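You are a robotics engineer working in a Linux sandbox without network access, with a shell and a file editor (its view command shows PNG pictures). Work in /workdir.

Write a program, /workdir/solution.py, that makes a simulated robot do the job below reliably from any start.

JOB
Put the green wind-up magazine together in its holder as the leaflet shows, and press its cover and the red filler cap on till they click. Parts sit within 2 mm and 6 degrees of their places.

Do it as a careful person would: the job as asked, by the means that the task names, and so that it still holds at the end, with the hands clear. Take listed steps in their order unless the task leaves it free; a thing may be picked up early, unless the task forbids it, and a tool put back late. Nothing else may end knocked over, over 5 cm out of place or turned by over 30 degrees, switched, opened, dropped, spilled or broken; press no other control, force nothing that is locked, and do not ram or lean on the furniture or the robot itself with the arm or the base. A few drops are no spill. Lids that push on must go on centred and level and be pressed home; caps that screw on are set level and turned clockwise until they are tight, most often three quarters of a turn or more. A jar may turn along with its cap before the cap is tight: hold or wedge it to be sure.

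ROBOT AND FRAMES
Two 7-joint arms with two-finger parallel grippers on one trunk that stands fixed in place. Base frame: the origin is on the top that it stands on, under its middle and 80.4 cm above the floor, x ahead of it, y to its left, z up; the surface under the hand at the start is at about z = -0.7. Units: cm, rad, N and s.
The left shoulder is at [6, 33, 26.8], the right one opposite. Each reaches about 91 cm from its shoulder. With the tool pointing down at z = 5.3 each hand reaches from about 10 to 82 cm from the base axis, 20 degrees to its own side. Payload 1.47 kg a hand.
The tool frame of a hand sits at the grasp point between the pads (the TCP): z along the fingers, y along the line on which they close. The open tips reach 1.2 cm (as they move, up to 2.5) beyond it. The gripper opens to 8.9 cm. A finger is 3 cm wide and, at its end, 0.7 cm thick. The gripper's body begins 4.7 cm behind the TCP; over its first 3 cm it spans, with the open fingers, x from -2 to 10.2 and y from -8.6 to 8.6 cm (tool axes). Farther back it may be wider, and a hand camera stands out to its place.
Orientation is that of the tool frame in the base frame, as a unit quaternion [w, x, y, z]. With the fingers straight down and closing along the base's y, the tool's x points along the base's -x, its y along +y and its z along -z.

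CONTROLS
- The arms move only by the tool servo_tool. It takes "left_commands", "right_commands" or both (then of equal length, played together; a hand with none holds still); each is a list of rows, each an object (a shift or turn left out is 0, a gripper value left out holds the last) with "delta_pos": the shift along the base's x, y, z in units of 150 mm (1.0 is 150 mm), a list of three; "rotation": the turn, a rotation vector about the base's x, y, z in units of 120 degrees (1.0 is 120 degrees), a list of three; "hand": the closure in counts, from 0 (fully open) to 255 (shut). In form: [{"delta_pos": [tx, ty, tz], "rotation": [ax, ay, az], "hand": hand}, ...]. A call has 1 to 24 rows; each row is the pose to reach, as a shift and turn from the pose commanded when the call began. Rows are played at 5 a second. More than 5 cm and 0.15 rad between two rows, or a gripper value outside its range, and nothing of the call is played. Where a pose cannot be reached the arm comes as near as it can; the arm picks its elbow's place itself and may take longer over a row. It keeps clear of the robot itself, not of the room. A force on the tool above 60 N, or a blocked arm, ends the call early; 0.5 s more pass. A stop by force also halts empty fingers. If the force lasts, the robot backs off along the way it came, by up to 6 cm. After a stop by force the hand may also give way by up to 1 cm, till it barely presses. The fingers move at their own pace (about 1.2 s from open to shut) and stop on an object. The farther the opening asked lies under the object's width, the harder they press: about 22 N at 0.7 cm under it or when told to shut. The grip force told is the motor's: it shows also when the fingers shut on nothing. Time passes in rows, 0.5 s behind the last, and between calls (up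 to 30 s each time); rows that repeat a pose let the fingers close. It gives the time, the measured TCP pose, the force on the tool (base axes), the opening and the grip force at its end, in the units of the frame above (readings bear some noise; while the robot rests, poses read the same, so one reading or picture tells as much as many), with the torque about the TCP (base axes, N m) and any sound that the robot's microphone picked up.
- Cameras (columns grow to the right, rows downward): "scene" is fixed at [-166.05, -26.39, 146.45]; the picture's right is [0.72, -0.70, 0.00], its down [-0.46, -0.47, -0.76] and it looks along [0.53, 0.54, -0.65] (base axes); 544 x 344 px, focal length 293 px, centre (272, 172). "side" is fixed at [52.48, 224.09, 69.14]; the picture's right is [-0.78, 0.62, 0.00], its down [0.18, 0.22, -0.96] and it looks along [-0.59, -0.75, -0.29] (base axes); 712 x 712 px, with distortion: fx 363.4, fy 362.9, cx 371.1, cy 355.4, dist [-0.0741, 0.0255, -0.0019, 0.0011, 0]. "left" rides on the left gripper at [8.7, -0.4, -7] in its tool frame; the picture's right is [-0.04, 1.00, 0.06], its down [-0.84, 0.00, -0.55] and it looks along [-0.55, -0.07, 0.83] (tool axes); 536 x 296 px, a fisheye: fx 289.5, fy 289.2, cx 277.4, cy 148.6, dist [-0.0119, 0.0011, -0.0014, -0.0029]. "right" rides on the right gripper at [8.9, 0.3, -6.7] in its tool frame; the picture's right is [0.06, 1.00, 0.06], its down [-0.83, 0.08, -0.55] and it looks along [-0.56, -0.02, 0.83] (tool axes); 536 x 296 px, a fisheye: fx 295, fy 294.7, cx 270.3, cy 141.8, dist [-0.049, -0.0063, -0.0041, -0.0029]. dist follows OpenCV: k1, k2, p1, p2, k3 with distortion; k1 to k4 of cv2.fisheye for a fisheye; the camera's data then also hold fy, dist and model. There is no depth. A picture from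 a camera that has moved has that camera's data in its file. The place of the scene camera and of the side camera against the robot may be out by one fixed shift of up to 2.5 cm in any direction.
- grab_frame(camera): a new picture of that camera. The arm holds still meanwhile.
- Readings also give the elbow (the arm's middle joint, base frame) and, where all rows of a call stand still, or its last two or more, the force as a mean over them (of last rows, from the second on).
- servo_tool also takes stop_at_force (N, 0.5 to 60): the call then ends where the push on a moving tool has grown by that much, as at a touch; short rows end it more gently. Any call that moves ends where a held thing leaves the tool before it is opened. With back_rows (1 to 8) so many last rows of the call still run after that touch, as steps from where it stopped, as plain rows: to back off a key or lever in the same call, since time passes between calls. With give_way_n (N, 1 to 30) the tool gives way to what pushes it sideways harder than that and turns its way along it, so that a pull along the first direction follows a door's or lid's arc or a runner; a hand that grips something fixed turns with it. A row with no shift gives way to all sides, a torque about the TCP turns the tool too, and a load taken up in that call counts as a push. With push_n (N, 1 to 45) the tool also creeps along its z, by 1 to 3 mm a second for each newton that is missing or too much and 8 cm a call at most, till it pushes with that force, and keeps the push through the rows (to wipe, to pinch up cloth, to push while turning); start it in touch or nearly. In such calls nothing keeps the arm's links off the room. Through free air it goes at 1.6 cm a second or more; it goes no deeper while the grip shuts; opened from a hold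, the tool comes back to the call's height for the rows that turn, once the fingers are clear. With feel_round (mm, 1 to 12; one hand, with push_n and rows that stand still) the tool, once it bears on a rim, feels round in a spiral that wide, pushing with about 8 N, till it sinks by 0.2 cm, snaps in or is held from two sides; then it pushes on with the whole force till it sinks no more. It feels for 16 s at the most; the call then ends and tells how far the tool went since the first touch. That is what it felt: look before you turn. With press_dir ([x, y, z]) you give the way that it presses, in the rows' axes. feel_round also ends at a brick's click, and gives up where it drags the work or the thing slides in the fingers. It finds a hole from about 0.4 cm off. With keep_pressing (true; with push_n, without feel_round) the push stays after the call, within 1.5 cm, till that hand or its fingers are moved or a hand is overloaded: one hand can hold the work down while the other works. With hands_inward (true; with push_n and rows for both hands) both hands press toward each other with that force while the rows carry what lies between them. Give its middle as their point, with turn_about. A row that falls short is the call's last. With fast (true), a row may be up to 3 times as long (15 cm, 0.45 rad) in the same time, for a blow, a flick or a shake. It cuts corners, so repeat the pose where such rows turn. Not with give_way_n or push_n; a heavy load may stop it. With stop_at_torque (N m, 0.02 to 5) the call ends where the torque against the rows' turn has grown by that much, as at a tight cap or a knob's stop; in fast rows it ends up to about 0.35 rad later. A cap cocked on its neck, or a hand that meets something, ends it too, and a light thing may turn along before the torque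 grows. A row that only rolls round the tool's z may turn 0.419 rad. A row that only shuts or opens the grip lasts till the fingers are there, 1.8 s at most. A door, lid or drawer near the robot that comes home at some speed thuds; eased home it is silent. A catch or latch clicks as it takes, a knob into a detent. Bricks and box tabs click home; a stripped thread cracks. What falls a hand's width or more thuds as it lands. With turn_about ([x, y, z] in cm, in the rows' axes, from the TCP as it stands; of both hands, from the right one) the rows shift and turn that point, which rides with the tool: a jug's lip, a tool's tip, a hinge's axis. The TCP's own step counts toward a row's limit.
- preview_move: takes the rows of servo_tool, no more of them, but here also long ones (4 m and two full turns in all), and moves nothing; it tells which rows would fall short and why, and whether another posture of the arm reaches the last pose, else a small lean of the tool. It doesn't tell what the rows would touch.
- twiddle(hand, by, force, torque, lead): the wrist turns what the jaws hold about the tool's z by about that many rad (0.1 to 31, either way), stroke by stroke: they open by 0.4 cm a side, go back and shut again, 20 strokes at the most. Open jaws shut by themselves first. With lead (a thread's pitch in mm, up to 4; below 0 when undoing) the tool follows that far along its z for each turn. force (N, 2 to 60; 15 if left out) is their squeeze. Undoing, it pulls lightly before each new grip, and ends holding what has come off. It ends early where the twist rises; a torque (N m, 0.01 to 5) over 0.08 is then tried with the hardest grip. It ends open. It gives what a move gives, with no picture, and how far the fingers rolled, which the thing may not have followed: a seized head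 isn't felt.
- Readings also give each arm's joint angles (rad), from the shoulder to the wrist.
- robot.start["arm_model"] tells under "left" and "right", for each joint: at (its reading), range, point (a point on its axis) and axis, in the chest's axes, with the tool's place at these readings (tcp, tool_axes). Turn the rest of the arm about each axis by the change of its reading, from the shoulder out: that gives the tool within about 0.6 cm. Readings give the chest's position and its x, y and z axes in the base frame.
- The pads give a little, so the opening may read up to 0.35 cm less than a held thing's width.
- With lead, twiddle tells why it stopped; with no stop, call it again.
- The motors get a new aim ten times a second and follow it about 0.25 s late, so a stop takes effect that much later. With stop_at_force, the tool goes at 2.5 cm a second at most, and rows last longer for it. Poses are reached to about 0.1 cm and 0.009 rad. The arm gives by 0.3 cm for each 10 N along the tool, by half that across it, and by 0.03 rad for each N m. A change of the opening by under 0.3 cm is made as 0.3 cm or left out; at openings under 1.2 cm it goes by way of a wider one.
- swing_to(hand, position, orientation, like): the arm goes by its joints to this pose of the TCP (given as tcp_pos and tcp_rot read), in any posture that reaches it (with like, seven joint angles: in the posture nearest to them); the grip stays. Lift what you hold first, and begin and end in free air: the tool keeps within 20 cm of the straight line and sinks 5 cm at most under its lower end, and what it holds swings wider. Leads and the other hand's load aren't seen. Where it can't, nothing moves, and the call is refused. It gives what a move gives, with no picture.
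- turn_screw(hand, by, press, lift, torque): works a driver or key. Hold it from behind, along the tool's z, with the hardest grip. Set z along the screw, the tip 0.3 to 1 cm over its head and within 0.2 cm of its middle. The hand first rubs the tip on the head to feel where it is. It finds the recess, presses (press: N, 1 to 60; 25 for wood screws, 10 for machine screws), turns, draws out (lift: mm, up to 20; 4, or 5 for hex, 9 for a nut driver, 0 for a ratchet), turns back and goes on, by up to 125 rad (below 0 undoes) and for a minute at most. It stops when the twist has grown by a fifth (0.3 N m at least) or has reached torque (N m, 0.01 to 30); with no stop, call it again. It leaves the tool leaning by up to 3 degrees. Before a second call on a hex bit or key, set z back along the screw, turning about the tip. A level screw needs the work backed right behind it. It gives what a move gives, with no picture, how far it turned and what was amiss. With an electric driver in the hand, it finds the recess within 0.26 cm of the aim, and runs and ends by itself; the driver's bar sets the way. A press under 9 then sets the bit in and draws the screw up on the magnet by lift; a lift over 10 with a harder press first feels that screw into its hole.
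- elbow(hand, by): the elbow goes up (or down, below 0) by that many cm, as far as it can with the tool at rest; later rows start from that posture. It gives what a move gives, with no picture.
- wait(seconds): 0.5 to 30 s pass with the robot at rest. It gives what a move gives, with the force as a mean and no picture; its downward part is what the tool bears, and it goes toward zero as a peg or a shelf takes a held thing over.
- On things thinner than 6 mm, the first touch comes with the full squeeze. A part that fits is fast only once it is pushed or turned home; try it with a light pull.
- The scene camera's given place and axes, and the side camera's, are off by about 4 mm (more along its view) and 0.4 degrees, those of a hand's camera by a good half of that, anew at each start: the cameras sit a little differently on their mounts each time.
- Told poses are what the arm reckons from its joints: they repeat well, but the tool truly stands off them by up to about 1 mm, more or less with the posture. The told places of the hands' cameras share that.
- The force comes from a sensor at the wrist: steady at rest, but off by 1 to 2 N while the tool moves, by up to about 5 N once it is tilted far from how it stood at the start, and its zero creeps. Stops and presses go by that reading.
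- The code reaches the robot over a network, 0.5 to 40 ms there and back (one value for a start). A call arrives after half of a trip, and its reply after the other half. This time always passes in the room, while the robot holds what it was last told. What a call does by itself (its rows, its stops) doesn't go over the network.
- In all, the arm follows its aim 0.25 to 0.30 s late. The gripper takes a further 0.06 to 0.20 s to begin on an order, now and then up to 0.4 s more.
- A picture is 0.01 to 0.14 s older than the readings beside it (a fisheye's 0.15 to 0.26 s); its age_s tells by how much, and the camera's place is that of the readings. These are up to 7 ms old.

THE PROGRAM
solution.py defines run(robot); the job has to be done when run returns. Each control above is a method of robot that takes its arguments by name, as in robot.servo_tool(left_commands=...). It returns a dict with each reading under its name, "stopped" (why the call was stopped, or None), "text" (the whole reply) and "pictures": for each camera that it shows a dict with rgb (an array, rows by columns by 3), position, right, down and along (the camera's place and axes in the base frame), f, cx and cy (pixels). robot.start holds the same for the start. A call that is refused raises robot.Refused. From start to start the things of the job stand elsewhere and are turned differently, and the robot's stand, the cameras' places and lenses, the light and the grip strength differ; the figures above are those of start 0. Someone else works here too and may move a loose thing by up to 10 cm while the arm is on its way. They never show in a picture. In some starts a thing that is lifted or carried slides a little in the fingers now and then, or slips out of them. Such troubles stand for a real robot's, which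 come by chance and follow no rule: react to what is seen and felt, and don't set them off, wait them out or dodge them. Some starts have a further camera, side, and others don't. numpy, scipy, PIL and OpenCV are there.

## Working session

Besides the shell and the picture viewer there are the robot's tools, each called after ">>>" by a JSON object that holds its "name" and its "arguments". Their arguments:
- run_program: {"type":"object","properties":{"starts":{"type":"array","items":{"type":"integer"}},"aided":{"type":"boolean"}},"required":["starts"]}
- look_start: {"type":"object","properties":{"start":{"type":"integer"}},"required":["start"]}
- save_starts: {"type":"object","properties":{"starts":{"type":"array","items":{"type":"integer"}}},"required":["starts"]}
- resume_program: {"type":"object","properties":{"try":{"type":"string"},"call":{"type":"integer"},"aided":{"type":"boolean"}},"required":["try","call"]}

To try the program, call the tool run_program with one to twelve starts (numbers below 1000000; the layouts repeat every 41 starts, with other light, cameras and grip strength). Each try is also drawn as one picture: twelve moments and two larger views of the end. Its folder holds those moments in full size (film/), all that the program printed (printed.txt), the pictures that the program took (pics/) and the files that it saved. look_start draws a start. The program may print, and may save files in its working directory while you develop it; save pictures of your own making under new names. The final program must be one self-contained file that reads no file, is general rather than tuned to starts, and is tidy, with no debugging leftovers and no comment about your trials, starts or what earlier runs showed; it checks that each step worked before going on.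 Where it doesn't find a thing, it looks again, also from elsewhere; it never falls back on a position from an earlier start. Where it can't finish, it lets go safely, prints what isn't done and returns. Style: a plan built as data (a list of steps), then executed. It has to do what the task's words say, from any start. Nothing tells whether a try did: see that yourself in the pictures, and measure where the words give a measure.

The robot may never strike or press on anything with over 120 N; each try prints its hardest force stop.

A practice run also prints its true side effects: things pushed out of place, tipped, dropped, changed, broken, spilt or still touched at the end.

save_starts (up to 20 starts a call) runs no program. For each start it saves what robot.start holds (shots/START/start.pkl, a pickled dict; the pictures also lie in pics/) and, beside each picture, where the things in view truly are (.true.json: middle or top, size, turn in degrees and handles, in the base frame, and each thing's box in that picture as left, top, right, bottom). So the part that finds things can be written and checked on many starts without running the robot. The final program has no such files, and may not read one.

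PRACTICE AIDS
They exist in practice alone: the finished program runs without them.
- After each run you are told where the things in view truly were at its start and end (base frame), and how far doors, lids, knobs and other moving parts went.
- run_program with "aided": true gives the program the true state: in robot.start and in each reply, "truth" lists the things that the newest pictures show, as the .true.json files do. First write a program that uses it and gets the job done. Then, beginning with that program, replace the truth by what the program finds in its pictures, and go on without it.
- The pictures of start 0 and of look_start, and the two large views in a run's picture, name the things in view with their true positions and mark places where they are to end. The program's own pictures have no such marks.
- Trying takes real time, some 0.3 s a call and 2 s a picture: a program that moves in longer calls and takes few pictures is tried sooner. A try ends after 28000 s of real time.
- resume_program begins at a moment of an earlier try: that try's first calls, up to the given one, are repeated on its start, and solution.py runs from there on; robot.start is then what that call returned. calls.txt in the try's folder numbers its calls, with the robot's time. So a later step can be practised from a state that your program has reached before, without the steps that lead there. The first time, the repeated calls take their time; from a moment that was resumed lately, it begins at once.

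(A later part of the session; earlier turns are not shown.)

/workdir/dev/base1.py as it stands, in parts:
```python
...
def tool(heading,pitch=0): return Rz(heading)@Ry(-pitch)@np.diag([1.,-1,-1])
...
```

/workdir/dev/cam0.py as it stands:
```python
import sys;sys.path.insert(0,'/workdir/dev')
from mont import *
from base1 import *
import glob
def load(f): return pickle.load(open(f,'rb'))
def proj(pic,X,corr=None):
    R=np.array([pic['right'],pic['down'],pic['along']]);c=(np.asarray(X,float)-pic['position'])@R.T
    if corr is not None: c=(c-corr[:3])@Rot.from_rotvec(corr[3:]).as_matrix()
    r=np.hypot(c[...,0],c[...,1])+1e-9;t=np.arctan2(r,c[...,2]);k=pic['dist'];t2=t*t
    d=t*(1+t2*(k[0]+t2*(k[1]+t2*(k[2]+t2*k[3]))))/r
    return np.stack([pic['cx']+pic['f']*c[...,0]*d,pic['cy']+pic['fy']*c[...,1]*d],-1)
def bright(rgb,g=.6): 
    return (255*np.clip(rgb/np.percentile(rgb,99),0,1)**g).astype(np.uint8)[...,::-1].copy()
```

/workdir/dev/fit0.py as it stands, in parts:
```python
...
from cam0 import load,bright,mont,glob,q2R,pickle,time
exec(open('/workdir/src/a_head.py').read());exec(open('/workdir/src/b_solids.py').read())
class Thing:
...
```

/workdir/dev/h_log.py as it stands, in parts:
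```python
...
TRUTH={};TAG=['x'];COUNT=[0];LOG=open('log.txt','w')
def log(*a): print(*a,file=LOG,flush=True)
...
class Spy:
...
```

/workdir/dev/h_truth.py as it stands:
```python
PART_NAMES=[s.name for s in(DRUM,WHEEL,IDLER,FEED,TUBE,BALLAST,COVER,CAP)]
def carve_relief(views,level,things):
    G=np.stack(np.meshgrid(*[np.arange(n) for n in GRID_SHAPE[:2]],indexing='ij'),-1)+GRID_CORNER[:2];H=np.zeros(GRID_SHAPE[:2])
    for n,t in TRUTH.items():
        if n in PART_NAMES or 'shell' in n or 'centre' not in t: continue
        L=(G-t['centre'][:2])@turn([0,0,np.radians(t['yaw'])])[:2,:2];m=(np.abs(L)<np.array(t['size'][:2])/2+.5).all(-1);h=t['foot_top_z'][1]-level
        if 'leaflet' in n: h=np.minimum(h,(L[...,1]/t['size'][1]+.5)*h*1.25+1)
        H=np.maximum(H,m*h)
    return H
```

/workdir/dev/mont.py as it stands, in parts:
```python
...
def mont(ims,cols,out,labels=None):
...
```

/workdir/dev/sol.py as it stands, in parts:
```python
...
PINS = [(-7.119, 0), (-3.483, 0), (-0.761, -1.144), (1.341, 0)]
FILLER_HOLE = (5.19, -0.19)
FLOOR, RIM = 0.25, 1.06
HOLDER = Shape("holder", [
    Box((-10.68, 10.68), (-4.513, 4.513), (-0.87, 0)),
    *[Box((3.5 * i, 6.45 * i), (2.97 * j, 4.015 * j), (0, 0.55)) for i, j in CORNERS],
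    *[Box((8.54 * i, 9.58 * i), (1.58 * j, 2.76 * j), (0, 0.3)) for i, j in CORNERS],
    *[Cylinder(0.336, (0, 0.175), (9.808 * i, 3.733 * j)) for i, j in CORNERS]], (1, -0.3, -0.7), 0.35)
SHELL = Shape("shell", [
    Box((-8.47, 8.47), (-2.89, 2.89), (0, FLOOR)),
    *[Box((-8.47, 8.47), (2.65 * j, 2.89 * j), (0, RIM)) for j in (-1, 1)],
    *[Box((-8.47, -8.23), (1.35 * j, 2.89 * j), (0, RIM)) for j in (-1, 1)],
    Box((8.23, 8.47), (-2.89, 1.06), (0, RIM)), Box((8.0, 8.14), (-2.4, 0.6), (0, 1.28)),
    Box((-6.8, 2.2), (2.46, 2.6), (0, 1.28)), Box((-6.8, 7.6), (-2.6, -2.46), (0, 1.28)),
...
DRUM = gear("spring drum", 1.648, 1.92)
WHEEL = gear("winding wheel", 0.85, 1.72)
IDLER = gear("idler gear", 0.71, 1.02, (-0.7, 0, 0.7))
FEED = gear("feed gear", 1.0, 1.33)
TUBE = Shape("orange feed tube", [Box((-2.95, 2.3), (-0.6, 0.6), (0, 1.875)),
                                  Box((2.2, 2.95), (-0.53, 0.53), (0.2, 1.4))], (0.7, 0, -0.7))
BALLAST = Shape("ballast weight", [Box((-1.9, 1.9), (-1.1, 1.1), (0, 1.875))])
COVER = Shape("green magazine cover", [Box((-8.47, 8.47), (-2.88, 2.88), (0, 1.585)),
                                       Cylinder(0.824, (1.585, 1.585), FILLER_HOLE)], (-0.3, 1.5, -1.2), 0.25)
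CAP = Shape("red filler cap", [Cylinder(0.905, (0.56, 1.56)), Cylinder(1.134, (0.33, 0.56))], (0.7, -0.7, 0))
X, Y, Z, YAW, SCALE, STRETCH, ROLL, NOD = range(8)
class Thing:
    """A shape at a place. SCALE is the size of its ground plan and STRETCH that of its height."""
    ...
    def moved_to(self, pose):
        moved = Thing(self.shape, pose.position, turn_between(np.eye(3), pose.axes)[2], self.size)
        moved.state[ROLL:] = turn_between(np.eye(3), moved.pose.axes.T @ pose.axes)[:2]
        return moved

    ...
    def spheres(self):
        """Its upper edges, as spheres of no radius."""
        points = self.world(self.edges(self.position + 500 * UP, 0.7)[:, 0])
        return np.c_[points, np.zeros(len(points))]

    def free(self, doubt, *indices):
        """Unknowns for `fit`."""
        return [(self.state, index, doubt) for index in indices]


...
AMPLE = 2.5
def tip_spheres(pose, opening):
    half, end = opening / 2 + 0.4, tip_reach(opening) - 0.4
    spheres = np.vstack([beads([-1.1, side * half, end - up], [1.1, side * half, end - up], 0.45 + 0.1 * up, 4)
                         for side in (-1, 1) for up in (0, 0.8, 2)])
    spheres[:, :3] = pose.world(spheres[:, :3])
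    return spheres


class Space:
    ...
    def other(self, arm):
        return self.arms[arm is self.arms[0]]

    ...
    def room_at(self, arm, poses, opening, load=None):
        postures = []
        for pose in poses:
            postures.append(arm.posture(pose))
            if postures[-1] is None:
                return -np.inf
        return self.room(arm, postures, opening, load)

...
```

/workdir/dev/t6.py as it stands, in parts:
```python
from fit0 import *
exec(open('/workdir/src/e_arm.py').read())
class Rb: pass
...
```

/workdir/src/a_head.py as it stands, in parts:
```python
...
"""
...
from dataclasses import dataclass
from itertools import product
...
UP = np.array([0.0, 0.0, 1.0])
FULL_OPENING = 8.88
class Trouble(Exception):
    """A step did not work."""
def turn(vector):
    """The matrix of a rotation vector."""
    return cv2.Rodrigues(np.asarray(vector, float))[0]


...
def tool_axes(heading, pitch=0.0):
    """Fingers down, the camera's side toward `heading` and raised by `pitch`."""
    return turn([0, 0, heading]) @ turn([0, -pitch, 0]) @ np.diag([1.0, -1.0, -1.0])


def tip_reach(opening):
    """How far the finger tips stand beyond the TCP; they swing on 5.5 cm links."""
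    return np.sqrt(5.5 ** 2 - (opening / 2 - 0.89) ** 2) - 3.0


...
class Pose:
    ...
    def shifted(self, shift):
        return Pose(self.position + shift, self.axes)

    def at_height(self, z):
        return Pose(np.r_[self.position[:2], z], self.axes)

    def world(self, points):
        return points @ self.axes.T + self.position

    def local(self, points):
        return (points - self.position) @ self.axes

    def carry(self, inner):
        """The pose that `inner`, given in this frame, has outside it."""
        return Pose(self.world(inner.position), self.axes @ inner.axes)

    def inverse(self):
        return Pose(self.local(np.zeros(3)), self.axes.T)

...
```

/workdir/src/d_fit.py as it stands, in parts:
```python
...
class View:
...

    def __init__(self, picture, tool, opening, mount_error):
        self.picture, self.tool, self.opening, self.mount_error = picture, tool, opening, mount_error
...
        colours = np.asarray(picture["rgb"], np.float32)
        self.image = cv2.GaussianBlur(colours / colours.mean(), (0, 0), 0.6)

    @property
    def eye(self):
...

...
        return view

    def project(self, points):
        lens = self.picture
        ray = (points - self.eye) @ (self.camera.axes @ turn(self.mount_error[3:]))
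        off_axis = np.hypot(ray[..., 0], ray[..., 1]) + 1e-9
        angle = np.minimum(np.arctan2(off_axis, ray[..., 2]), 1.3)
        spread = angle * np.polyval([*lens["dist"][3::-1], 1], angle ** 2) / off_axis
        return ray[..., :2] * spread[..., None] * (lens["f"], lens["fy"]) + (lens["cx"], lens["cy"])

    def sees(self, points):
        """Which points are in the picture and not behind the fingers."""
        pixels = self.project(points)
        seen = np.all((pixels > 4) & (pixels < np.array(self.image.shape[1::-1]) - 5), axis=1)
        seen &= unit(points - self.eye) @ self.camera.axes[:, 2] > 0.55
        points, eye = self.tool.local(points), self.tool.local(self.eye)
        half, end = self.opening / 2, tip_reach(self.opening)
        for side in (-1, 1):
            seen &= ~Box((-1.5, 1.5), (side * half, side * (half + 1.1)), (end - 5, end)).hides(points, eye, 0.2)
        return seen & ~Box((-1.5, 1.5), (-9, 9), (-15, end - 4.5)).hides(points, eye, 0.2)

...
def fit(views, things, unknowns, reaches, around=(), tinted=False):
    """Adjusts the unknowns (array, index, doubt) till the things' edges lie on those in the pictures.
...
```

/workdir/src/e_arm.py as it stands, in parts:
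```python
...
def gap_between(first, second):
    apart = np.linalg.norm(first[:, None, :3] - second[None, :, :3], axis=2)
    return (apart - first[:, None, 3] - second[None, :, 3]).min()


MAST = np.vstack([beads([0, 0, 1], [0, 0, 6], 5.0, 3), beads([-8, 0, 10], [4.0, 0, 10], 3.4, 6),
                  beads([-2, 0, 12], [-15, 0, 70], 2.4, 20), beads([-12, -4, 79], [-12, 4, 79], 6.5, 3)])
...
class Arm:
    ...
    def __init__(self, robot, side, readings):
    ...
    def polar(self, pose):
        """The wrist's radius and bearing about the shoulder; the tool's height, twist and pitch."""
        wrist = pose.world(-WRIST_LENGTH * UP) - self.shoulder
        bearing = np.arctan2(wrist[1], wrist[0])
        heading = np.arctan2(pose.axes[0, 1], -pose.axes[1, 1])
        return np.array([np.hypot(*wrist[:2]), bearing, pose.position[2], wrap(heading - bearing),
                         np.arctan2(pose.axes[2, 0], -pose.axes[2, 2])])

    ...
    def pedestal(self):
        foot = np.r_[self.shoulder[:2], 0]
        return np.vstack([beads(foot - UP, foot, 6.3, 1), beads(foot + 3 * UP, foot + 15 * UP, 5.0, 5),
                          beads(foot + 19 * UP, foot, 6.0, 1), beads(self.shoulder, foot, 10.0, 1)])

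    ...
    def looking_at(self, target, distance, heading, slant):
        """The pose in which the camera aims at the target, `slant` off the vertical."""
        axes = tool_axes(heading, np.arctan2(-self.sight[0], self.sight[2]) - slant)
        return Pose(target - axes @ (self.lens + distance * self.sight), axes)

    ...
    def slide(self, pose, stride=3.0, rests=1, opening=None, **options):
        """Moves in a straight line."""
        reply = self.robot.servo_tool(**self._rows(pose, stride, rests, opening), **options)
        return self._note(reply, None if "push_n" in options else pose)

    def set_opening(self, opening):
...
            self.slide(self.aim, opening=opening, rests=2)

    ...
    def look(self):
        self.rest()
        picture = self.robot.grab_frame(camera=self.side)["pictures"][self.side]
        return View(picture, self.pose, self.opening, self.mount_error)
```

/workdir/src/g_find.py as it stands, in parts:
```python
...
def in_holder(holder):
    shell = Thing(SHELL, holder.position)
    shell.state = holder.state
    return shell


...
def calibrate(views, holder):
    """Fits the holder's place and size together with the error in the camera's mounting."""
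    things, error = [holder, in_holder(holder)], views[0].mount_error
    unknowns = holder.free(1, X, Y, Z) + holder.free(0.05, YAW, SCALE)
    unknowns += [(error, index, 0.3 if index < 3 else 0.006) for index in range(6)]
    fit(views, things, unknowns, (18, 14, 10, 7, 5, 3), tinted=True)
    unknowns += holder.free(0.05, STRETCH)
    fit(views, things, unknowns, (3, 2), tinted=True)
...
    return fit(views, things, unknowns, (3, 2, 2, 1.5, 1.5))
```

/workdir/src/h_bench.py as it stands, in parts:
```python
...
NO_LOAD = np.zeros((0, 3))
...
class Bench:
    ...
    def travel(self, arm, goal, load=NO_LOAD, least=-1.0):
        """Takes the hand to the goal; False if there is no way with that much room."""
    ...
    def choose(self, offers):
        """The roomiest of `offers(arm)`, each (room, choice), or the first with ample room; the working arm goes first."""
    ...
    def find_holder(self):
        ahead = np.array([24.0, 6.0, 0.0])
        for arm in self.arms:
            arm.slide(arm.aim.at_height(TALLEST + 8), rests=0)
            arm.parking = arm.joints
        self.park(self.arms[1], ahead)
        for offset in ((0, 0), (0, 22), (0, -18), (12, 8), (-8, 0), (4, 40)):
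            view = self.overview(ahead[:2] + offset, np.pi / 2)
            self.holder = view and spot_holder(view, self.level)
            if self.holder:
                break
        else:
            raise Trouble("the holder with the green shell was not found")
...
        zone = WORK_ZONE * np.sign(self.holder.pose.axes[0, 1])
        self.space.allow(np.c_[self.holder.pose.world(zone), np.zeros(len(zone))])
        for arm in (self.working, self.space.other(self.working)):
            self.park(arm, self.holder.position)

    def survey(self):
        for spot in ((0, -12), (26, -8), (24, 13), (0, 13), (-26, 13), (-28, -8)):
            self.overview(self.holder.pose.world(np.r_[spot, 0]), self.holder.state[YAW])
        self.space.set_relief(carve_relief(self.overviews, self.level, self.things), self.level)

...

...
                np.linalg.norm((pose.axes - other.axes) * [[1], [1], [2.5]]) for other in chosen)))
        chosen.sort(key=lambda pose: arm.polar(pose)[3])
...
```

```bash
cd /workdir
python - <<'E'
d=open('src/d_fit.py').read()
i=d.index('    def __init__(self, picture');j=d.index('    def project')
d=d[:i]+'''    def __init__(self, picture, tool, opening, mount_error):
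        self.picture, self.tool, self.opening, self.mount_error = picture, tool, opening, mount_error
        self.camera = Pose(np.array(picture["position"], float),
                           np.array([picture["right"], picture["down"], picture["along"]], float).T)
        colours = np.asarray(picture["rgb"], np.float32)
        self.image = cv2.GaussianBlur(colours / colours.mean(), (0, 0), 0.6)

    @property
    def eye(self):
        return self.camera.world(self.mount_error[:3])

    def seen_from(self, frame):
        """The same view in the coordinates of another frame."""
        view = copy(self)
        view.camera, view.tool = frame.inverse().carry(self.camera), frame.inverse().carry(self.tool)
        return view

'''+d[j:]
d=d.replace("(self.axes @ turn","(self.camera.axes @ turn").replace("@ self.axes[:, 2]","@ self.camera.axes[:, 2]")
open('src/d_fit.py','w').write(d)
a=open('src/a_head.py').read()
a=a.replace("from dataclasses","from copy import copy\nfrom dataclasses")
open('src/a_head.py','w').write(a)
g=open('src/g_find.py').read()
g=g.replace('''    return fit(views, things, unknowns, (3, 2, 2, 1.5, 1.5))
''','''    turned = [Thing(SHELL, holder.position, holder.state[YAW] + angle, holder.size) for angle in (0, np.pi)]
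    holder.state[YAW] = max(turned, key=lambda shell: fit(views, [shell], shell.free(0.1, X, Y), (2,), [holder])).state[YAW]
    return fit(views, things, unknowns, (3, 2, 2, 1.5, 1.5))
''')
open('src/g_find.py','w').write(g)
h=open('src/h_bench.py').read()
h=h.replace("self.shell = Thing(SHELL, self.holder.position, self.holder.state[YAW], self.holder.size)","self.shell = in_holder(self.holder)")
i=h.index('    def calibration_views')
h=h[:i]+'''    def calibrate(self, arm):
        """Looks at the holder from far and from near, in directions that differ as much as there is room for."""
        def roomy(distance, slants):
            poses = [arm.looking_at(self.holder.position, distance, heading, slant)
                     for heading, slant in product(np.radians(np.arange(0, 360, 20)), slants)]
            return [pose for pose in poses if self.space.room_at(arm, [pose], FULL_OPENING, NO_LOAD) >= AMPLE]

        near = roomy(19, (-0.05, 0.55))
        chosen = near[:1]
        while len(chosen) < min(6, len(near)):
            chosen.append(max(near, key=lambda pose: min(
                np.linalg.norm((pose.axes - other.axes) * [[1], [1], [2.5]]) for other in chosen)))
        chosen.sort(key=lambda pose: arm.polar(pose)[3])
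        chosen[:0] = sorted(roomy(38, (0, 0.3)), key=lambda pose: arm.polar(pose)[3])[:1]
        arm.set_opening(FULL_OPENING)
        views = [arm.look() for pose in chosen if self.travel(arm, pose, least=1.5)]
        if len(views) < 3 or calibrate(views, self.holder) < 0.25:
            raise Trouble(f"the {arm.side} camera could not be calibrated on the holder")
        arm.calibrated = True
        self.level = self.holder.world(HOLDER.solids[0].low)[2]
'''
open('src/h_bench.py','w').write(h)
e=open('src/e_arm.py').read()
e=e.replace('''        self.slide(self.aim, opening=opening, rests=2)''','''        if abs(opening - self.opening) > 0.1:
            self.slide(self.aim, opening=opening, rests=2)''')
open('src/e_arm.py','w').write(e)
E
cat > src/i_job.py <<'E'
# ---------------------------------------------------------------- assembling

@dataclass
class Seat:
    """A part's place in the shell's frame, and how the fingers fit in beside it there."""
    shape: Shape
    at: tuple
    turns: int            # in how many evenly spaced turns about the vertical the part fits
    depth: float          # of the finger tips under the part's top
    heading: float = 0.0  # of the fingers' width
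    offset: float = 0.0   # of the fingers along their width


ROUND = 18
SEATS = {seat.shape: seat for seat in (
    Seat(DRUM, (*PINS[1], FLOOR), ROUND, 0.72),
    Seat(WHEEL, (*PINS[0], FLOOR), ROUND, 1.1),
    Seat(IDLER, (*PINS[2], FLOOR), ROUND, 0.72, -0.4, 0.55),
    Seat(FEED, (*PINS[3], FLOOR), ROUND, 0.72, 0.5),
    Seat(TUBE, (5.95, 1.75, FLOOR), 1, 0.9),
    Seat(BALLAST, (5.48, -0.85, FLOOR), 2, 0.72, np.pi / 2),
    Seat(COVER, (0, 0, RIM), 1, 1.25),
    Seat(CAP, (*FILLER_HOLE, RIM + COVER.top - 0.33), ROUND, 0.85))}
LEVEL_HAND = Pose(np.zeros(3), tool_axes(0))


def width_across(thing, heading):
    """The part's width between fingers whose own width lies along `heading` in the part's frame."""
    solid = thing.shape.solids[0]
    return (solid.high - solid.low)[int(abs(np.cos(heading)) > 0.5)] * thing.state[SCALE]


def grip_pose(thing, heading, depth, offset=0.0, pitch=0.0):
    """The tool's pose in the part's frame."""
    axes = tool_axes(heading, pitch)
    tips = np.r_[offset * np.cos(heading), offset * np.sin(heading), (thing.shape.top - depth) * thing.state[STRETCH]]
    return Pose(tips - tip_reach(width_across(thing, heading)) * axes[:, 2], axes)


def turned(pose, angle):
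    return Pose(pose.position, pose.axes @ turn(angle * UP))


class Job(Bench):
    def seat_pose(self, shape):
        return Pose(self.shell.world(np.array(SEATS[shape].at)), self.shell.pose.axes)

    @property
    def carry_level(self):
        """The height at which a part's foot passes over the magazine."""
        return self.shell.world((RIM + COVER.top if COVER in self.fitted else FLOOR + DRUM.top) * UP)[2] + 1.0

    def finger_room(self, pose, opening, thing):
        tips = tip_spheres(pose, opening)
        others = np.vstack([other.spheres() for other in self.things if other is not thing])
        return 6 * gap_between(tips, np.vstack([others, MAST, *[arm.pedestal() for arm in self.arms]]))

    def grips(self, arm, thing):
        """The ways in which the arm can take the part and seat it, each with its room."""
        seat, target = SEATS[thing.shape], self.seat_pose(thing.shape)
        opening = width_across(thing, seat.heading) + 1.4
        for flip in (0, 1):
            grip = grip_pose(thing, seat.heading + flip * np.pi, seat.depth, seat.offset * (-1) ** flip)
            over = target.at_height(self.carry_level).carry(grip)
            room = self.space.room_at(arm, [target.carry(grip), over.shifted(-4 * over.axes[:, 0])], opening)
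            if room == -np.inf:
                continue
            angles = 2 * np.pi * np.arange(seat.turns) / seat.turns
            twist = arm.polar(over)[3]
            for angle in sorted(angles, key=lambda angle: abs(arm.polar(turned(thing.pose, angle).carry(grip))[3] - twist)):
                pose = turned(thing.pose, angle).carry(grip)
                yield min(room, self.space.room_at(arm, [pose, pose.shifted(10 * UP)], opening),
                          self.finger_room(pose, opening, thing)), (thing.pose.inverse().carry(pose), opening)

    def measure(self, views, thing, reaches=(8, 5, 3, 2, 1.5)):
        unknowns = thing.free(1, X, Y) + thing.free(0.05, Z) + thing.free(0.2, YAW) * (SEATS[thing.shape].turns < ROUND)
        if thing.shape.tint:
            fit(views, [thing], unknowns, reaches[:-2], self.things, tinted=True)
            reaches = reaches[-3:]
        return fit(views, [thing], unknowns, reaches, self.things)

    def pick(self, arm, thing, grip, opening):
        arm.set_opening(opening)
        if not self.travel(arm, thing.pose.carry(grip).shifted(10 * UP)):
            return None
        views = [arm.look()]
        log('measure',self.measure(views, thing),thing.state)
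        arm.slide(thing.pose.carry(grip).shifted(3 * UP))
        views.append(arm.look())
        log('measure',self.measure(views, thing),thing.state)
        arm.slide(thing.pose.carry(grip).shifted(1.5 * UP))
        arm.slide(thing.pose.carry(grip), 0.4, stop_at_force=6)
        arm.set_opening(0)
        view = arm.look()
        log('measure',self.measure([view], thing, (4, 3, 2, 1.5)),thing.state)
        held = thing.moved_to(view.tool.carry(LEVEL_HAND).inverse().carry(thing.pose))
        del self.loose[thing.shape]
        arm.slide(arm.aim.shifted((self.carry_level - self.level) * UP), 1.0)
        return held

    def in_hand(self, view, held):
        now = held.moved_to(held.pose)
        agreement = fit([view.seen_from(view.tool.carry(LEVEL_HAND))], [now],
                        now.free(0.3, X, Y, Z) + now.free(0.05, YAW, ROLL, NOD), (8, 5, 3, 2, 1.5))
        log('in hand',agreement,now.state-held.state, 'truth',view.tool.carry(LEVEL_HAND).local(np.array(TRUTH[held.shape.name]['centre']))-held.position,TRUTH[held.shape.name]['tilt'])

    def place(self, arm, held):
        seat = SEATS[held.shape]

        def tool_for(pose):
            return turned(pose, angle).carry(held.pose.inverse()).carry(LEVEL_HAND)

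        angles = 2 * np.pi * np.arange(seat.turns) / seat.turns
        if seat.turns == ROUND:
            angles = [held.state[YAW] + seat.heading + flip * np.pi for flip in (0, 1)
                      if held.state[X] * seat.offset * (-1) ** flip <= 0]
        rooms = []
        for angle in angles:
            over = tool_for(self.seat_pose(held.shape).at_height(self.carry_level))
            rooms.append(self.space.room_at(arm, [tool_for(self.seat_pose(held.shape)), over.shifted(-4 * over.axes[:, 0])], arm.opening))
        angle = angles[np.argmax(rooms)]
        over = tool_for(self.seat_pose(held.shape).at_height(self.carry_level))
        self.travel(arm, over.shifted(-4 * over.axes[:, 0]), LEVEL_HAND.world(held.spheres()[:, :3]))
        for _ in range(2):
            view = arm.look()
            self.in_hand(view, held)
            carried = held.moved_to(view.tool.carry(LEVEL_HAND).carry(held.pose))
            log('shell',fit([view], [self.holder, self.shell], self.holder.free(0.1, X, Y, Z) + self.holder.free(0.01, YAW),
                (4, 3, 2, 1.5), self.things + [carried]), self.holder.state)
            arm.slide(tool_for(self.seat_pose(held.shape).at_height(self.carry_level)), 1.0)
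        goal = tool_for(self.seat_pose(held.shape))
        arm.slide(goal.shifted(-0.25 * UP), 0.15, stop_at_force=4)
        log('short by',arm.pose.position-goal.position)
        self.in_hand(arm.look(), held)
        arm.set_opening(arm.opening + 0.7)
        arm.slide(over)
        self.fitted[held.shape] = held.moved_to(self.seat_pose(held.shape))
        arm.look()
        t=TRUTH[held.shape.name];log('RESULT',held.shape.name,self.shell.local(np.r_[t['centre'][:2],t['foot_top_z'][0]])-seat.at,t['yaw'],t['tilt'])

    def press(self, shape, force):
        arm = self.working
        arm.set_opening(0)
        top = self.fitted[shape].world(shape.top * UP)
        goal = Pose(top + tip_reach(0) * UP, arm.aim.axes)
        arm.slide(goal.shifted(1.2 * UP))
        arm.slide(goal.shifted(-0.3 * UP), 0.15, stop_at_force=3)
        log('touch',arm.pose.position-goal.position)
        if force:
            arm.slide(arm.aim, rests=12, push_n=force)
            log('pressed',arm.pose.position-goal.position,arm.clicks)
            arm.slide(goal.shifted(1.0 * UP))
            arm.slide(goal.shifted(-0.3 * UP), 0.15, stop_at_force=3)
            log('touch',arm.pose.position-goal.position)
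        arm.slide(goal.shifted(3 * UP))
        arm.look()
        t=TRUTH[shape.name];log('RESULT',shape.name,self.shell.local(np.r_[t['centre'][:2],t['foot_top_z'][0]])-SEATS[shape].at,t['yaw'],t['tilt'])

    def fit_part(self, shape):
        thing = self.loose[shape]
        room, arm, choice = self.choose(lambda arm: self.grips(arm, thing))
        log('=====',shape.name,room,arm.side)
        if not arm.calibrated:
            self.calibrate(arm)
        self.place(arm, self.pick(arm, thing, *choice))
E
cat > dev/h_exp.py <<'E'
def run(robot):
    robot=Spy(robot);b=Job(robot)
    TAG[0]='first';b.find_holder();TAG[0]='over';b.survey();TAG[0]='cal';b.calibrate(b.arms[0])
    def tt(s):
        t=TRUTH[s.name];return Thing(s,t['centre'][:2]+[b.level],np.radians(t['yaw']),b.holder.size)
    for s in SEATS: b.loose[s]=tt(s)
    for s in SEATS:
        TAG[0]=s.name.split()[-2 if 'gear' in s.name else -1];b.loose[s]=tt(s)
        b.fit_part(s);b.press(s,44*(s in(COVER,CAP)))
E
sed -i '/^def spot_holder/,/return Thing/d' dev/h_truth.py
dev/build.sh dev/h_log.py dev/h_truth.py dev/h_exp.py
```

```text
1056 solution.py
```

>>> {"name": "run_program", "arguments": {"starts": [5], "aided": true}}

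```text
start 5: the program ran to its end; ended at 472 s after 387 calls; force stops 0; side effects: none; picture: runs/011_start5/film.png
truly, at the start (base frame, cm): winding wheel middle [15.7, 14.2, 0.2], turned -59.0 degrees; spring drum middle [30.7, 36.4, 0.2], turned 67.0 degrees; idler gear middle [41.1, 17.6, 0.2], turned -144.0 degrees; feed gear middle [18.4, 1.7, 0.2], turned 179.0 degrees; orange feed tube middle [17.3, 7.9, 0.2], turned -34.0 degrees; ballast weight middle [43.7, 0.8, 0.2], turned -150.0 degrees; green magazine cover middle [37.3, -14.2, 0.1], turned 90.0 degrees; red filler cap middle [40.4, 25.1, 0.0], turned -22.0 degrees; pen pot middle [44.2, 37.1, 4.5], turned 38.0 degrees; green magazine shell middle [28.1, 9.3, 1.2], turned -94.0 degrees; magazine leaflet middle [65.0, 14.8, 13.4], turned -91.0 degrees; wooden roof middle [19.7, 52.0, 1.5], turned 5.0 degrees; yellow pellet bottle middle [40.4, -42.4, 6.6], turned -122.0 degrees; brass thumb nut middle [24.5, -39.8, 4.6], turned -94.0 degrees
truly, at the end (base frame, cm): winding wheel middle [19.5, 14.1, 0.2], turned -13.0 degrees; spring drum middle [28.4, 13.0, 1.4], turned -14.0 degrees; idler gear middle [27.0, 10.2, 1.4], turned -136.0 degrees; feed gear middle [18.4, 1.6, 0.2], turned 175.0 degrees; orange feed tube middle [17.3, 7.8, 0.2], turned -35.0 degrees; ballast weight middle [26.9, 3.8, 1.4], turned -94.0 degrees; green magazine cover middle [28.1, 9.4, 2.0], turned -94.0 degrees; red filler cap middle [27.6, 4.0, 3.3], turned -134.0 degrees; green magazine shell middle [28.1, 9.4, 1.2], turned -94.0 degrees; pen pot middle [44.2, 37.1, 4.5], turned 38.0 degrees; magazine leaflet middle [65.0, 14.8, 13.4], turned -91.0 degrees; brass thumb nut middle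 [24.5, -39.8, 4.6], turned -94.0 degrees
```

```bash
cd /workdir; sed -n '/=====/,$p' runs/011_start5/log.txt | grep -v "swing.*  $\| pic \|route" | sed "s/'stopped (right hand)': '[^']*'//; s/stopped (right hand): //; s/; the commanded pose is now the measured one//; s/  */ /g" | cut -c1-260 | head -72
```

```text
===== spring drum 0.8550800803761582 left
 #105 t138.2 servo l [28.66, 10.19, 10.31] F [-0.1, -0.5, -0.4] w 4.79 0.1 
measure 0.6464759111404419 [30.815 36.466 -0.762 1.169 1.032 0.971 0. 0. ]
 #109 t142.4 servo l [30.76, 36.41, 5.81] F [0.0, -0.2, 0.3] w 4.79 0.1 
measure 0.6961013674736023 [30.797 36.475 -0.681 1.169 1.032 0.971 0. 0. ]
 #112 t144.4 servo l [30.79, 36.46, 4.38] F [-0.2, 0.0, 0.3] w 4.79 0.1 
 #113 t146.0 servo l [30.8, 36.48, 2.9] F [0.1, -0.3, 0.2] w 4.79 0.1 {'stop_at_force': 6} 
 #114 t147.7 servo l [30.8, 36.48, 2.91] F [-0.4, -0.3, 0.3] w 3.31 23.8 
measure 0.7113837599754333 [30.802 36.477 -0.667 1.169 1.032 0.971 0. 0. ]
 #117 t150.4 servo l [30.77, 36.51, 6.89] F [-0.2, -0.1, -0.3] w 3.31 23.8 
in hand 0.7090138792991638 [-0.029 -0.004 0.001 -0. 0. 0. -0.015 0.005] truth [0.073 0.041 0.896] 0
shell 0.6961157321929932 [28.173 9.316 0.216 -1.632 1.038 0.988 0. 0. ]
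 #121 t155.0 servo l [28.37, 12.94, 6.88] F [0.0, 0.0, -0.2] w 3.31 23.9 
in hand 0.7319368720054626 [-0.024 0.01 -0.02 -0. 0. 0. -0.015 0.009] truth [0.082 0.061 0.906] 0
shell 0.6476683020591736 [28.172 9.329 0.203 -1.633 1.038 0.988 0. 0. ]
 #124 t157.1 servo l [28.37, 12.91, 6.88] F [-0.3, -0.2, -0.1] w 3.31 24.6 
 #125 t161.9 servo l [28.43, 12.89, 4.11] F [-0.5, -0.2, 0.3] w 3.31 23.8 {'stop_at_force': 4} {'stopped': "stopped in row 21 (left hand): the force on the tool changed by as much as was asked; the commanded pose now lies on the row's line, as far along as the
short by [ 0.032 -0.049 0.084]
in hand 0.6741318702697754 [-0.073 0.019 -0.028 0. 0. 0. -0.018 0.001] truth [0.014 0.017 0.867] 0
 #128 t164.3 servo l [28.43, 12.89, 4.1] F [-0.2, -0.2, 0.1] w 4.03 0.1 
 #129 t165.2 servo l [28.37, 12.96, 6.88] F [-0.3, -0.2, -0.2] w 4.03 0.1 
RESULT spring drum [0.035 0.007 0.051] -14.0 0
 #132 t168.2 servo l [28.37, 12.96, 6.87] F [-0.1, -0.1, -0.3] w 0.0 16.4 
 #133 t169.2 servo l [28.32, 12.97, 5.87] F [-0.1, -0.2, 0.1] w 0.0 16.7 
 #134 t171.9 servo l [28.37, 12.92, 4.79] F [0.0, -0.5, 0.5] w 0.0 17.0 {'stop_at_force': 3} {'stopped': "stopped in row 11 (left hand): the force on the tool changed by as much as was asked; the commanded pose now lies on the row's line, as far along as the t
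touch [-0.025 -0.016 0.092]
 #135 t172.8 servo l [28.36, 13.0, 7.75] F [-0.2, 0.0, -0.2] w 0.0 16.4 
RESULT spring drum [0.035 0.007 0.051] -14.0 0
===== winding wheel 2.836626938590255 right
 #138 t177.0 servo r [27.46, -47.57, 55.99] F [0.2, -0.2, 0.3] w 3.12 0.0 
measure 0.6980882883071899 [15.693 14.17 -0.705 -1.03 1.038 0.988 0. 0. ]
 #147 t194.1 servo r [15.7, 14.12, 5.55] F [0.3, -0.4, 0.0] w 3.12 0.1 
measure 0.6349595785140991 [15.681 14.179 -0.736 -1.03 1.038 0.988 0. 0. ]
 #150 t196.2 servo r [15.68, 14.2, 4.07] F [0.3, -0.5, 0.3] w 3.12 0.1 
 #151 t197.7 servo r [15.66, 14.17, 2.53] F [0.1, -0.1, 0.4] w 3.12 0.1 {'stop_at_force': 6} 
 #152 t199.5 servo r [15.66, 14.17, 2.53] F [0.2, -0.1, 0.4] w 1.71 23.8 
measure 0.5757282972335815 [15.682 14.155 -0.742 -1.03 1.038 0.988 0. 0. ]
 #155 t202.1 servo r [15.68, 14.13, 6.52] F [0.3, -0.1, 0.0] w 1.71 23.6 
 #156 t204.5 swing r [20.74, 13.98, 6.54] F [0.6, -0.5, 0.1] w 0.0 18.6 {'stopped': 'the held thing left the tool', }
in hand 0.19521059095859528 [ 0.032 0.038 0.02 0. 0. 0. -0.01 -0.011] truth [-1.053 -0.22 -3.082] 0
shell 0.7224221229553223 [28.098 9.394 -0.001 -1.633 1.038 0.988 0. 0. ]
 #159 t209.2 servo r [28.35, 16.84, 6.4] F [0.0, -0.2, -0.2] w 0.0 17.9 
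in hand 0.44392114877700806 [-0.066 0.111 0.005 -0. 0. 0. 0.008 -0.003] truth [-3.334 8.633 -2.93 ] 0
shell 0.694336473941803 [28.107 9.354 0.018 -1.631 1.038 0.988 0. 0. ]
 #162 t211.2 servo r [28.35, 16.83, 6.41] F [0.2, -0.1, -0.1] w 0.0 18.6 
 #163 t214.8 servo r [28.39, 16.8, 4.57] F [0.0, -0.6, 0.4] w 0.0 18.4 {'stop_at_force': 4} {'stopped': "stopped in row 15 (right hand): the force on the tool changed by as much as was asked; the commanded pose now lies on the row's line, as far along as the t
short by [-0.182 0.092 1.033]
in hand 0.3549034893512726 [ 0.023 -0.001 -0.032 -0. 0. 0. -0.005 -0.005] truth [-3.302 8.675 -1.09 ] 0
 #166 t217.4 servo r [28.39, 16.8, 4.57] F [0.4, -0.4, 0.1] w 0.8 0.1 
 #167 t218.4 servo r [28.61, 16.63, 6.53] F [0.3, -0.4, 0.1] w 0.8 0.2 
RESULT winding wheel [ 3.057 -8.556 -0.977] -13.0 0
 #170 t221.0 servo r [28.6, 16.64, 6.52] F [0.4, -0.4, 0.1] w 0.0 19.7 
 #171 t221.9 servo r [28.52, 16.74, 5.71] F [0.3, -0.6, 0.3] w 0.0 19.7 
 #172 t224.7 servo r [28.55, 16.73, 4.57] F [0.4, -0.3, 1.0] w 0.0 18.2 {'stop_at_force': 3} {'stopped': "stopped in row 12 (right hand): the force on the tool changed by as much as was asked; the commanded pose now lies on the row's line, as far along as the 
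touch [-0.005 0.002 0.024]
 #173 t225.7 servo r [28.55, 16.74, 7.57] F [0.3, -0.5, 0.1] w 0.0 19.1 
RESULT winding wheel [ 3.057 -8.556 -0.977] -13.0 0
===== idler gear 3.18166022296227 right
 #176 t228.3 servo r [28.54, 16.75, 7.54] F [0.2, -0.3, 0.0] w 2.89 0.2 
measure 0.6821311712265015 [41.091 17.783 -0.698 -2.513 1.038 0.988 0. 0. ]
 #180 t231.9 servo r [40.76, 17.31, 5.92] F [0.5, -0.2, 0.0] w 2.89 0.1 
measure 0.6308899521827698 [41.067 17.787 -0.726 -2.513 1.038 0.988 0. 0. ]
 #183 t233.9 servo r [40.77, 17.35, 4.46] F [0.3, -0.5, 0.2] w 2.89 0.1 
 #184 t235.5 servo r [40.8, 17.35, 2.93] F [0.4, -0.2, 0.0] w 2.89 0.1 {'stop_at_force': 6} 
 #185 t237.4 servo r [40.79, 17.34, 2.92] F [0.3, -0.4, 0.0] w 1.44 23.7 
measure 0.5005874037742615 [41.11 17.75 -0.734 -2.513 1.038 0.988 0. 0. ]
 #188 t240.1 servo r [40.78, 17.3, 6.71] F [0.3, -0.2, 0.0] w 1.44 24.0 
in hand 0.6961206197738647 [-0.129 0.034 -0.183 -0. 0. 0. 0.008 -0.003] truth [-0.148 -0.076 0.875] 0
shell 0.6250134706497192 [28.095 9.422 -0.013 -1.635 1.038 0.988 0. 0. ]
 #193 t245.3 servo r [26.69, 9.83, 6.78] F [0.4, -0.5, 0.1] w 1.44 23.1 
in hand 0.6397241950035095 [-0.07 -0.011 -0.091 -0. 0. 0. 0.004 -0.008] truth [-0.17 -0.053 0.875] 0
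shell 0.596572995185852 [28.094 9.383 0.019 -1.634 1.038 0.988 0. 0. ]
```

```bash
cd /workdir && cat > dev/lg <<'E'
#!/bin/bash
sed "s/'stopped ([a-z]* hand)': '[^']*'//; s/stopped ([a-z]* hand): //; s/; the commanded pose is now the measured one//; s/  */ /g; s/([a-z]* hand): the force on the tool changed by[^\"]*\"/FORCE/; s/{'stop_at_force': [0-9.]*}//" "$@"
E
chmod +x dev/lg; sed -n '/#193/,$p' runs/011_start5/log.txt | grep -v "swing.*  $\| pic \|route\|servo.*  $\|^measure\|^shell" | dev/lg | cut -c1-330 | grep -v "servo.* $"
```

```text
in hand 0.6397241950035095 [-0.07 -0.011 -0.091 -0. 0. 0. 0.004 -0.008] truth [-0.17 -0.053 0.875] 0
 #197 t252.0 servo r [26.71, 9.82, 4.14] F [0.4, -0.3, 0.5] w 1.44 24.3  {'stopped': "stopped in row 20 FORCE, 'stopped in row 20 (right hand)': "the force on the tool changed by as much as was asked; the commanded pose now lies on the row's line, as far along as the tool got"}
short by [-0.008 0.034 0.22 ]
in hand 0.410810261964798 [ 0.001 -0.009 0.002 0. 0. 0. 0.01 0.008] truth [-0.192 -0.031 0.914] 0
RESULT idler gear [0.138 0.048 0.237] -134.0 0
 #206 t261.6 servo r [27.01, 10.21, 4.74] F [0.3, -0.1, 0.2] w 0.0 19.6  {'stopped': "stopped in row 10 FORCE, 'stopped in row 10 (right hand)': "the force on the tool changed by as much as was asked; the commanded pose now lies on the row's line, as far along as the tool got"}
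touch [ 0.051 -0.036 0.193]
RESULT idler gear [0.138 0.048 0.237] -134.0 0
===== feed gear 3.2202672619189885 right
 #223 t279.3 servo r [18.39, 1.7, 6.72] F [0.1, -0.1, 0.1] w 0.0 14.5 {'stopped': 'stopped in row 5 (right hand): the held thing left the tool', 'stopped in row 5 (right hand)': 'the held thing left the tool; the commanded pose is now the measured one'}
in hand 0.3301524817943573 [ 0.027 -0.024 -0.027 0. 0. 0. -0.004 -0.001] truth [ 2.182 11.387 -2.964] 0
in hand 0.20816193521022797 [-0.006 0.093 0.01 0. 0. 0. 0.002 -0.001] truth [-1.599 11.387 -2.882] 0
 #231 t292.1 servo r [28.11, 7.94, 4.6] F [0.6, -0.1, 0.6] w 0.0 17.9  {'stopped': "stopped in row 16 FORCE, 'stopped in row 16 (right hand)': "the force on the tool changed by as much as was asked; the commanded pose now lies on the row's line, as far along as the tool got"}
short by [0.022 0.023 0.737]
in hand 0.27921560406684875 [-0.053 -0.017 0.035 0. 0. 0. 0.001 0.001] truth [-1.608 11.471 -0.792] 0
RESULT feed gear [ 6.632 -8.948 -0.945] 175.0 0
 #240 t301.3 servo r [28.09, 7.93, 4.58] F [0.5, -0.6, 0.6] w 0.0 17.4  {'stopped': "stopped in row 11 FORCE, 'stopped in row 11 (right hand)': "the force on the tool changed by as much as was asked; the commanded pose now lies on the row's line, as far along as the tool got"}
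touch [0.015 0.008 0.065]
RESULT feed gear [ 6.632 -8.948 -0.945] 175.0 0
===== orange feed tube 2.9835360061291185 right
 #256 t318.8 servo r [17.17, 7.93, 6.51] F [0.4, -0.1, 0.1] w 0.0 19.3 {'stopped': 'stopped in row 5 (right hand): the held thing left the tool', 'stopped in row 5 (right hand)': 'the held thing left the tool; the commanded pose is now the measured one'}
in hand 0.3795219659805298 [ 0.042 -0.021 0.135 0.009 0. 0. 0.01 -0.017] truth [ -0.775 -12.354 -2.858] 0
in hand 0.5133681893348694 [-0.08 0.029 -0.136 0.002 0. 0. 0.011 0.019] truth [ -4.607 -12.219 -2.85 ] 0
short by [ 0.043 0.038 -0.24 ]
in hand 0.4314214885234833 [-0.107 -0.071 0.016 -0.014 0. 0. -0.02 -0.002] truth [ -4.548 -12.288 0.193] 0
RESULT orange feed tube [ -3.692 -12.044 -0.971] -35.0 0
touch [ 0.019 -0.008 -0.241]
RESULT orange feed tube [ -3.692 -12.044 -0.971] -35.0 0
===== ballast weight 3.3594945287014575 right
in hand 0.6430472135543823 [-0.138 0.157 -0.113 0.002 0. 0. -0.072 -0.003] truth [ 0.013 -0.016 0.89 ] 0
in hand 0.7519603371620178 [-0.371 -0.022 -0.46 0.001 0. 0. -0.044 -0.004] truth [-0.024 -0.052 0.819] 0
 #298 t367.3 servo r [26.88, 3.83, 4.14] F [0.3, 0.2, 0.1] w 3.91 24.2  {'stopped': "stopped in row 20 FORCE, 'stopped in row 20 (right hand)': "the force on the tool changed by as much as was asked; the commanded pose now lies on the row's line, as far along as the tool got"}
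short by [0.036 0.033 0.312]
in hand 0.6664654612541199 [ 0.681 -0.003 0.535 0.005 0. 0. 0.016 -0.002] truth [-0.026 -0.102 0.829] 0
RESULT ballast weight [ 0.075 -0.001 0.244] -94.0 0
 #307 t377.0 servo r [26.82, 3.74, 4.72] F [0.1, -0.5, 0.3] w 0.0 19.6  {'stopped': "stopped in row 9 FORCE, 'stopped in row 9 (right hand)': "the force on the tool changed by as much as was asked; the commanded pose now lies on the row's line, as far along as the tool got"}
touch [ 0.015 -0.038 0.181]
RESULT ballast weight [ 0.075 -0.001 0.244] -94.0 0
===== green magazine cover 2.695163794129411 right
in hand 0.664018988609314 [ 0.084 0.016 -0.256 0. 0. 0. 0.01 -0.003] truth [0.181 0.053 0.665] 0
in hand 0.6766043305397034 [ 0.09 0.006 -0.223 -0.001 0. 0. 0.001 -0.004] truth [0.141 0.06 0.655] 0
 #332 t408.9 servo r [28.08, 9.4, 3.78] F [-0.3, -0.3, 0.7] w 5.97 23.0  {'stopped': "stopped in row 15 FORCE, 'stopped in row 15 (right hand)': "the force on the tool changed by as much as was asked; the commanded pose now lies on the row's line, as far along as the tool got"}
short by [0.045 0.083 0.386]
in hand 0.7713587880134583 [ 0.078 0.012 -0.215 -0.001 0. 0. -0.009 0. ] truth [0.209 0.085 0.655] 0
RESULT green magazine cover [0.189 0.077 0.244] -94.0 0
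 #341 t418.9 servo r [28.06, 9.34, 5.33] F [0.2, -0.1, 0.6] w 0.0 18.0  {'stopped': "stopped in row 9 FORCE, 'stopped in row 9 (right hand)': "the force on the tool changed by as much as was asked; the commanded pose now lies on the row's line, as far along as the tool got"}
touch [ 0.028 -0.06 0.277]
 #342 t422.1 servo r [28.13, 9.42, 5.13] F [-7.8, -18.6, 44.1] w 0.0 18.7 {'push_n': 44} {'heard': 'snap'}
pressed [0.098 0.02 0.077] 0
 #344 t424.1 servo r [28.06, 9.39, 5.18] F [0.6, -1.4, 3.1] w 0.0 18.1  {'stopped': "stopped in row 3 FORCE, 'stopped in row 3 (right hand)': "the force on the tool changed by as much as was asked; the commanded pose now lies on the row's line, as far along as the tool got"}
touch [ 0.028 -0.01 0.127]
RESULT green magazine cover [0.093 0.071 0.143] -94.0 0
===== red filler cap 1.7326212254213242 right
in hand 0.8074073791503906 [-0.11 0.02 -0.172 -0. 0. 0. 0.026 -0.002] truth [ 0.047 -0.027 0.8 ] 0
in hand 0.7914652228355408 [-0.09 -0.022 -0.183 -0. 0. 0. 0.019 -0.012] truth [-0.016 0.019 0.761] 0
 #372 t455.1 servo r [27.57, 4.06, 5.8] F [0.2, -0.1, 0.5] w 1.94 23.6  {'stopped': "stopped in row 9 FORCE, 'stopped in row 9 (right hand)': "the force on the tool changed by as much as was asked; the commanded pose now lies on the row's line, as far along as the tool got"}
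short by [ 0.023 -0.002 0.354]
in hand 0.508357584476471 [-0.05 -0.01 -0.156 -0. 0. 0. 0.035 -0.007] truth [-0.016 0.009 0.77 ] 0
RESULT red filler cap [-0.02 0.034 0.328] -134.0 0
 #381 t464.6 servo r [27.52, 4.11, 6.6] F [0.1, -0.4, 0.7] w 0.0 18.2  {'stopped': "stopped in row 8 FORCE, 'stopped in row 8 (right hand)': "the force on the tool changed by as much as was asked; the commanded pose now lies on the row's line, as far along as the tool got"}
touch [-0.043 0.028 0.355]
 #382 t467.7 servo r [27.58, 4.15, 6.41] F [-9.7, -17.3, 43.2] w 0.0 17.9 {'push_n': 44} {'heard': 'snap'}
pressed [0.017 0.068 0.165] 0
 #384 t469.6 servo r [27.56, 4.08, 6.46] F [0.1, 0.0, 1.1] w 0.0 18.0  {'stopped': "stopped in row 2 FORCE, 'stopped in row 2 (right hand)': "the force on the tool changed by as much as was asked; the commanded pose now lies on the row's line, as far along as the tool got"}
touch [-0.003 -0.002 0.215]
RESULT red filler cap [0.077 0.04 0.227] -134.0 0
```

```bash
cd /workdir
python - <<'E'
import sys;sys.path.insert(0,'dev')
from d import *
ims=[];L=[]
for n in('drum','wheel','idler','tube','weight','cover','cap'):
    V=views('runs/011_start5',n)
    for k in({'drum':(-6,-5),'wheel':(-6,),'idler':(-4,),'tube':(-7,-6),'weight':(-6,-5,-3),'cover':(-5,-3),'cap':(-5,)}[n]):
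        ims.append(bright(V[k].picture['rgb'],.7));L.append(V[k].f[-14:])
mont(ims,3,'dev/a.png',L)
E
```

```text
(no output)
```

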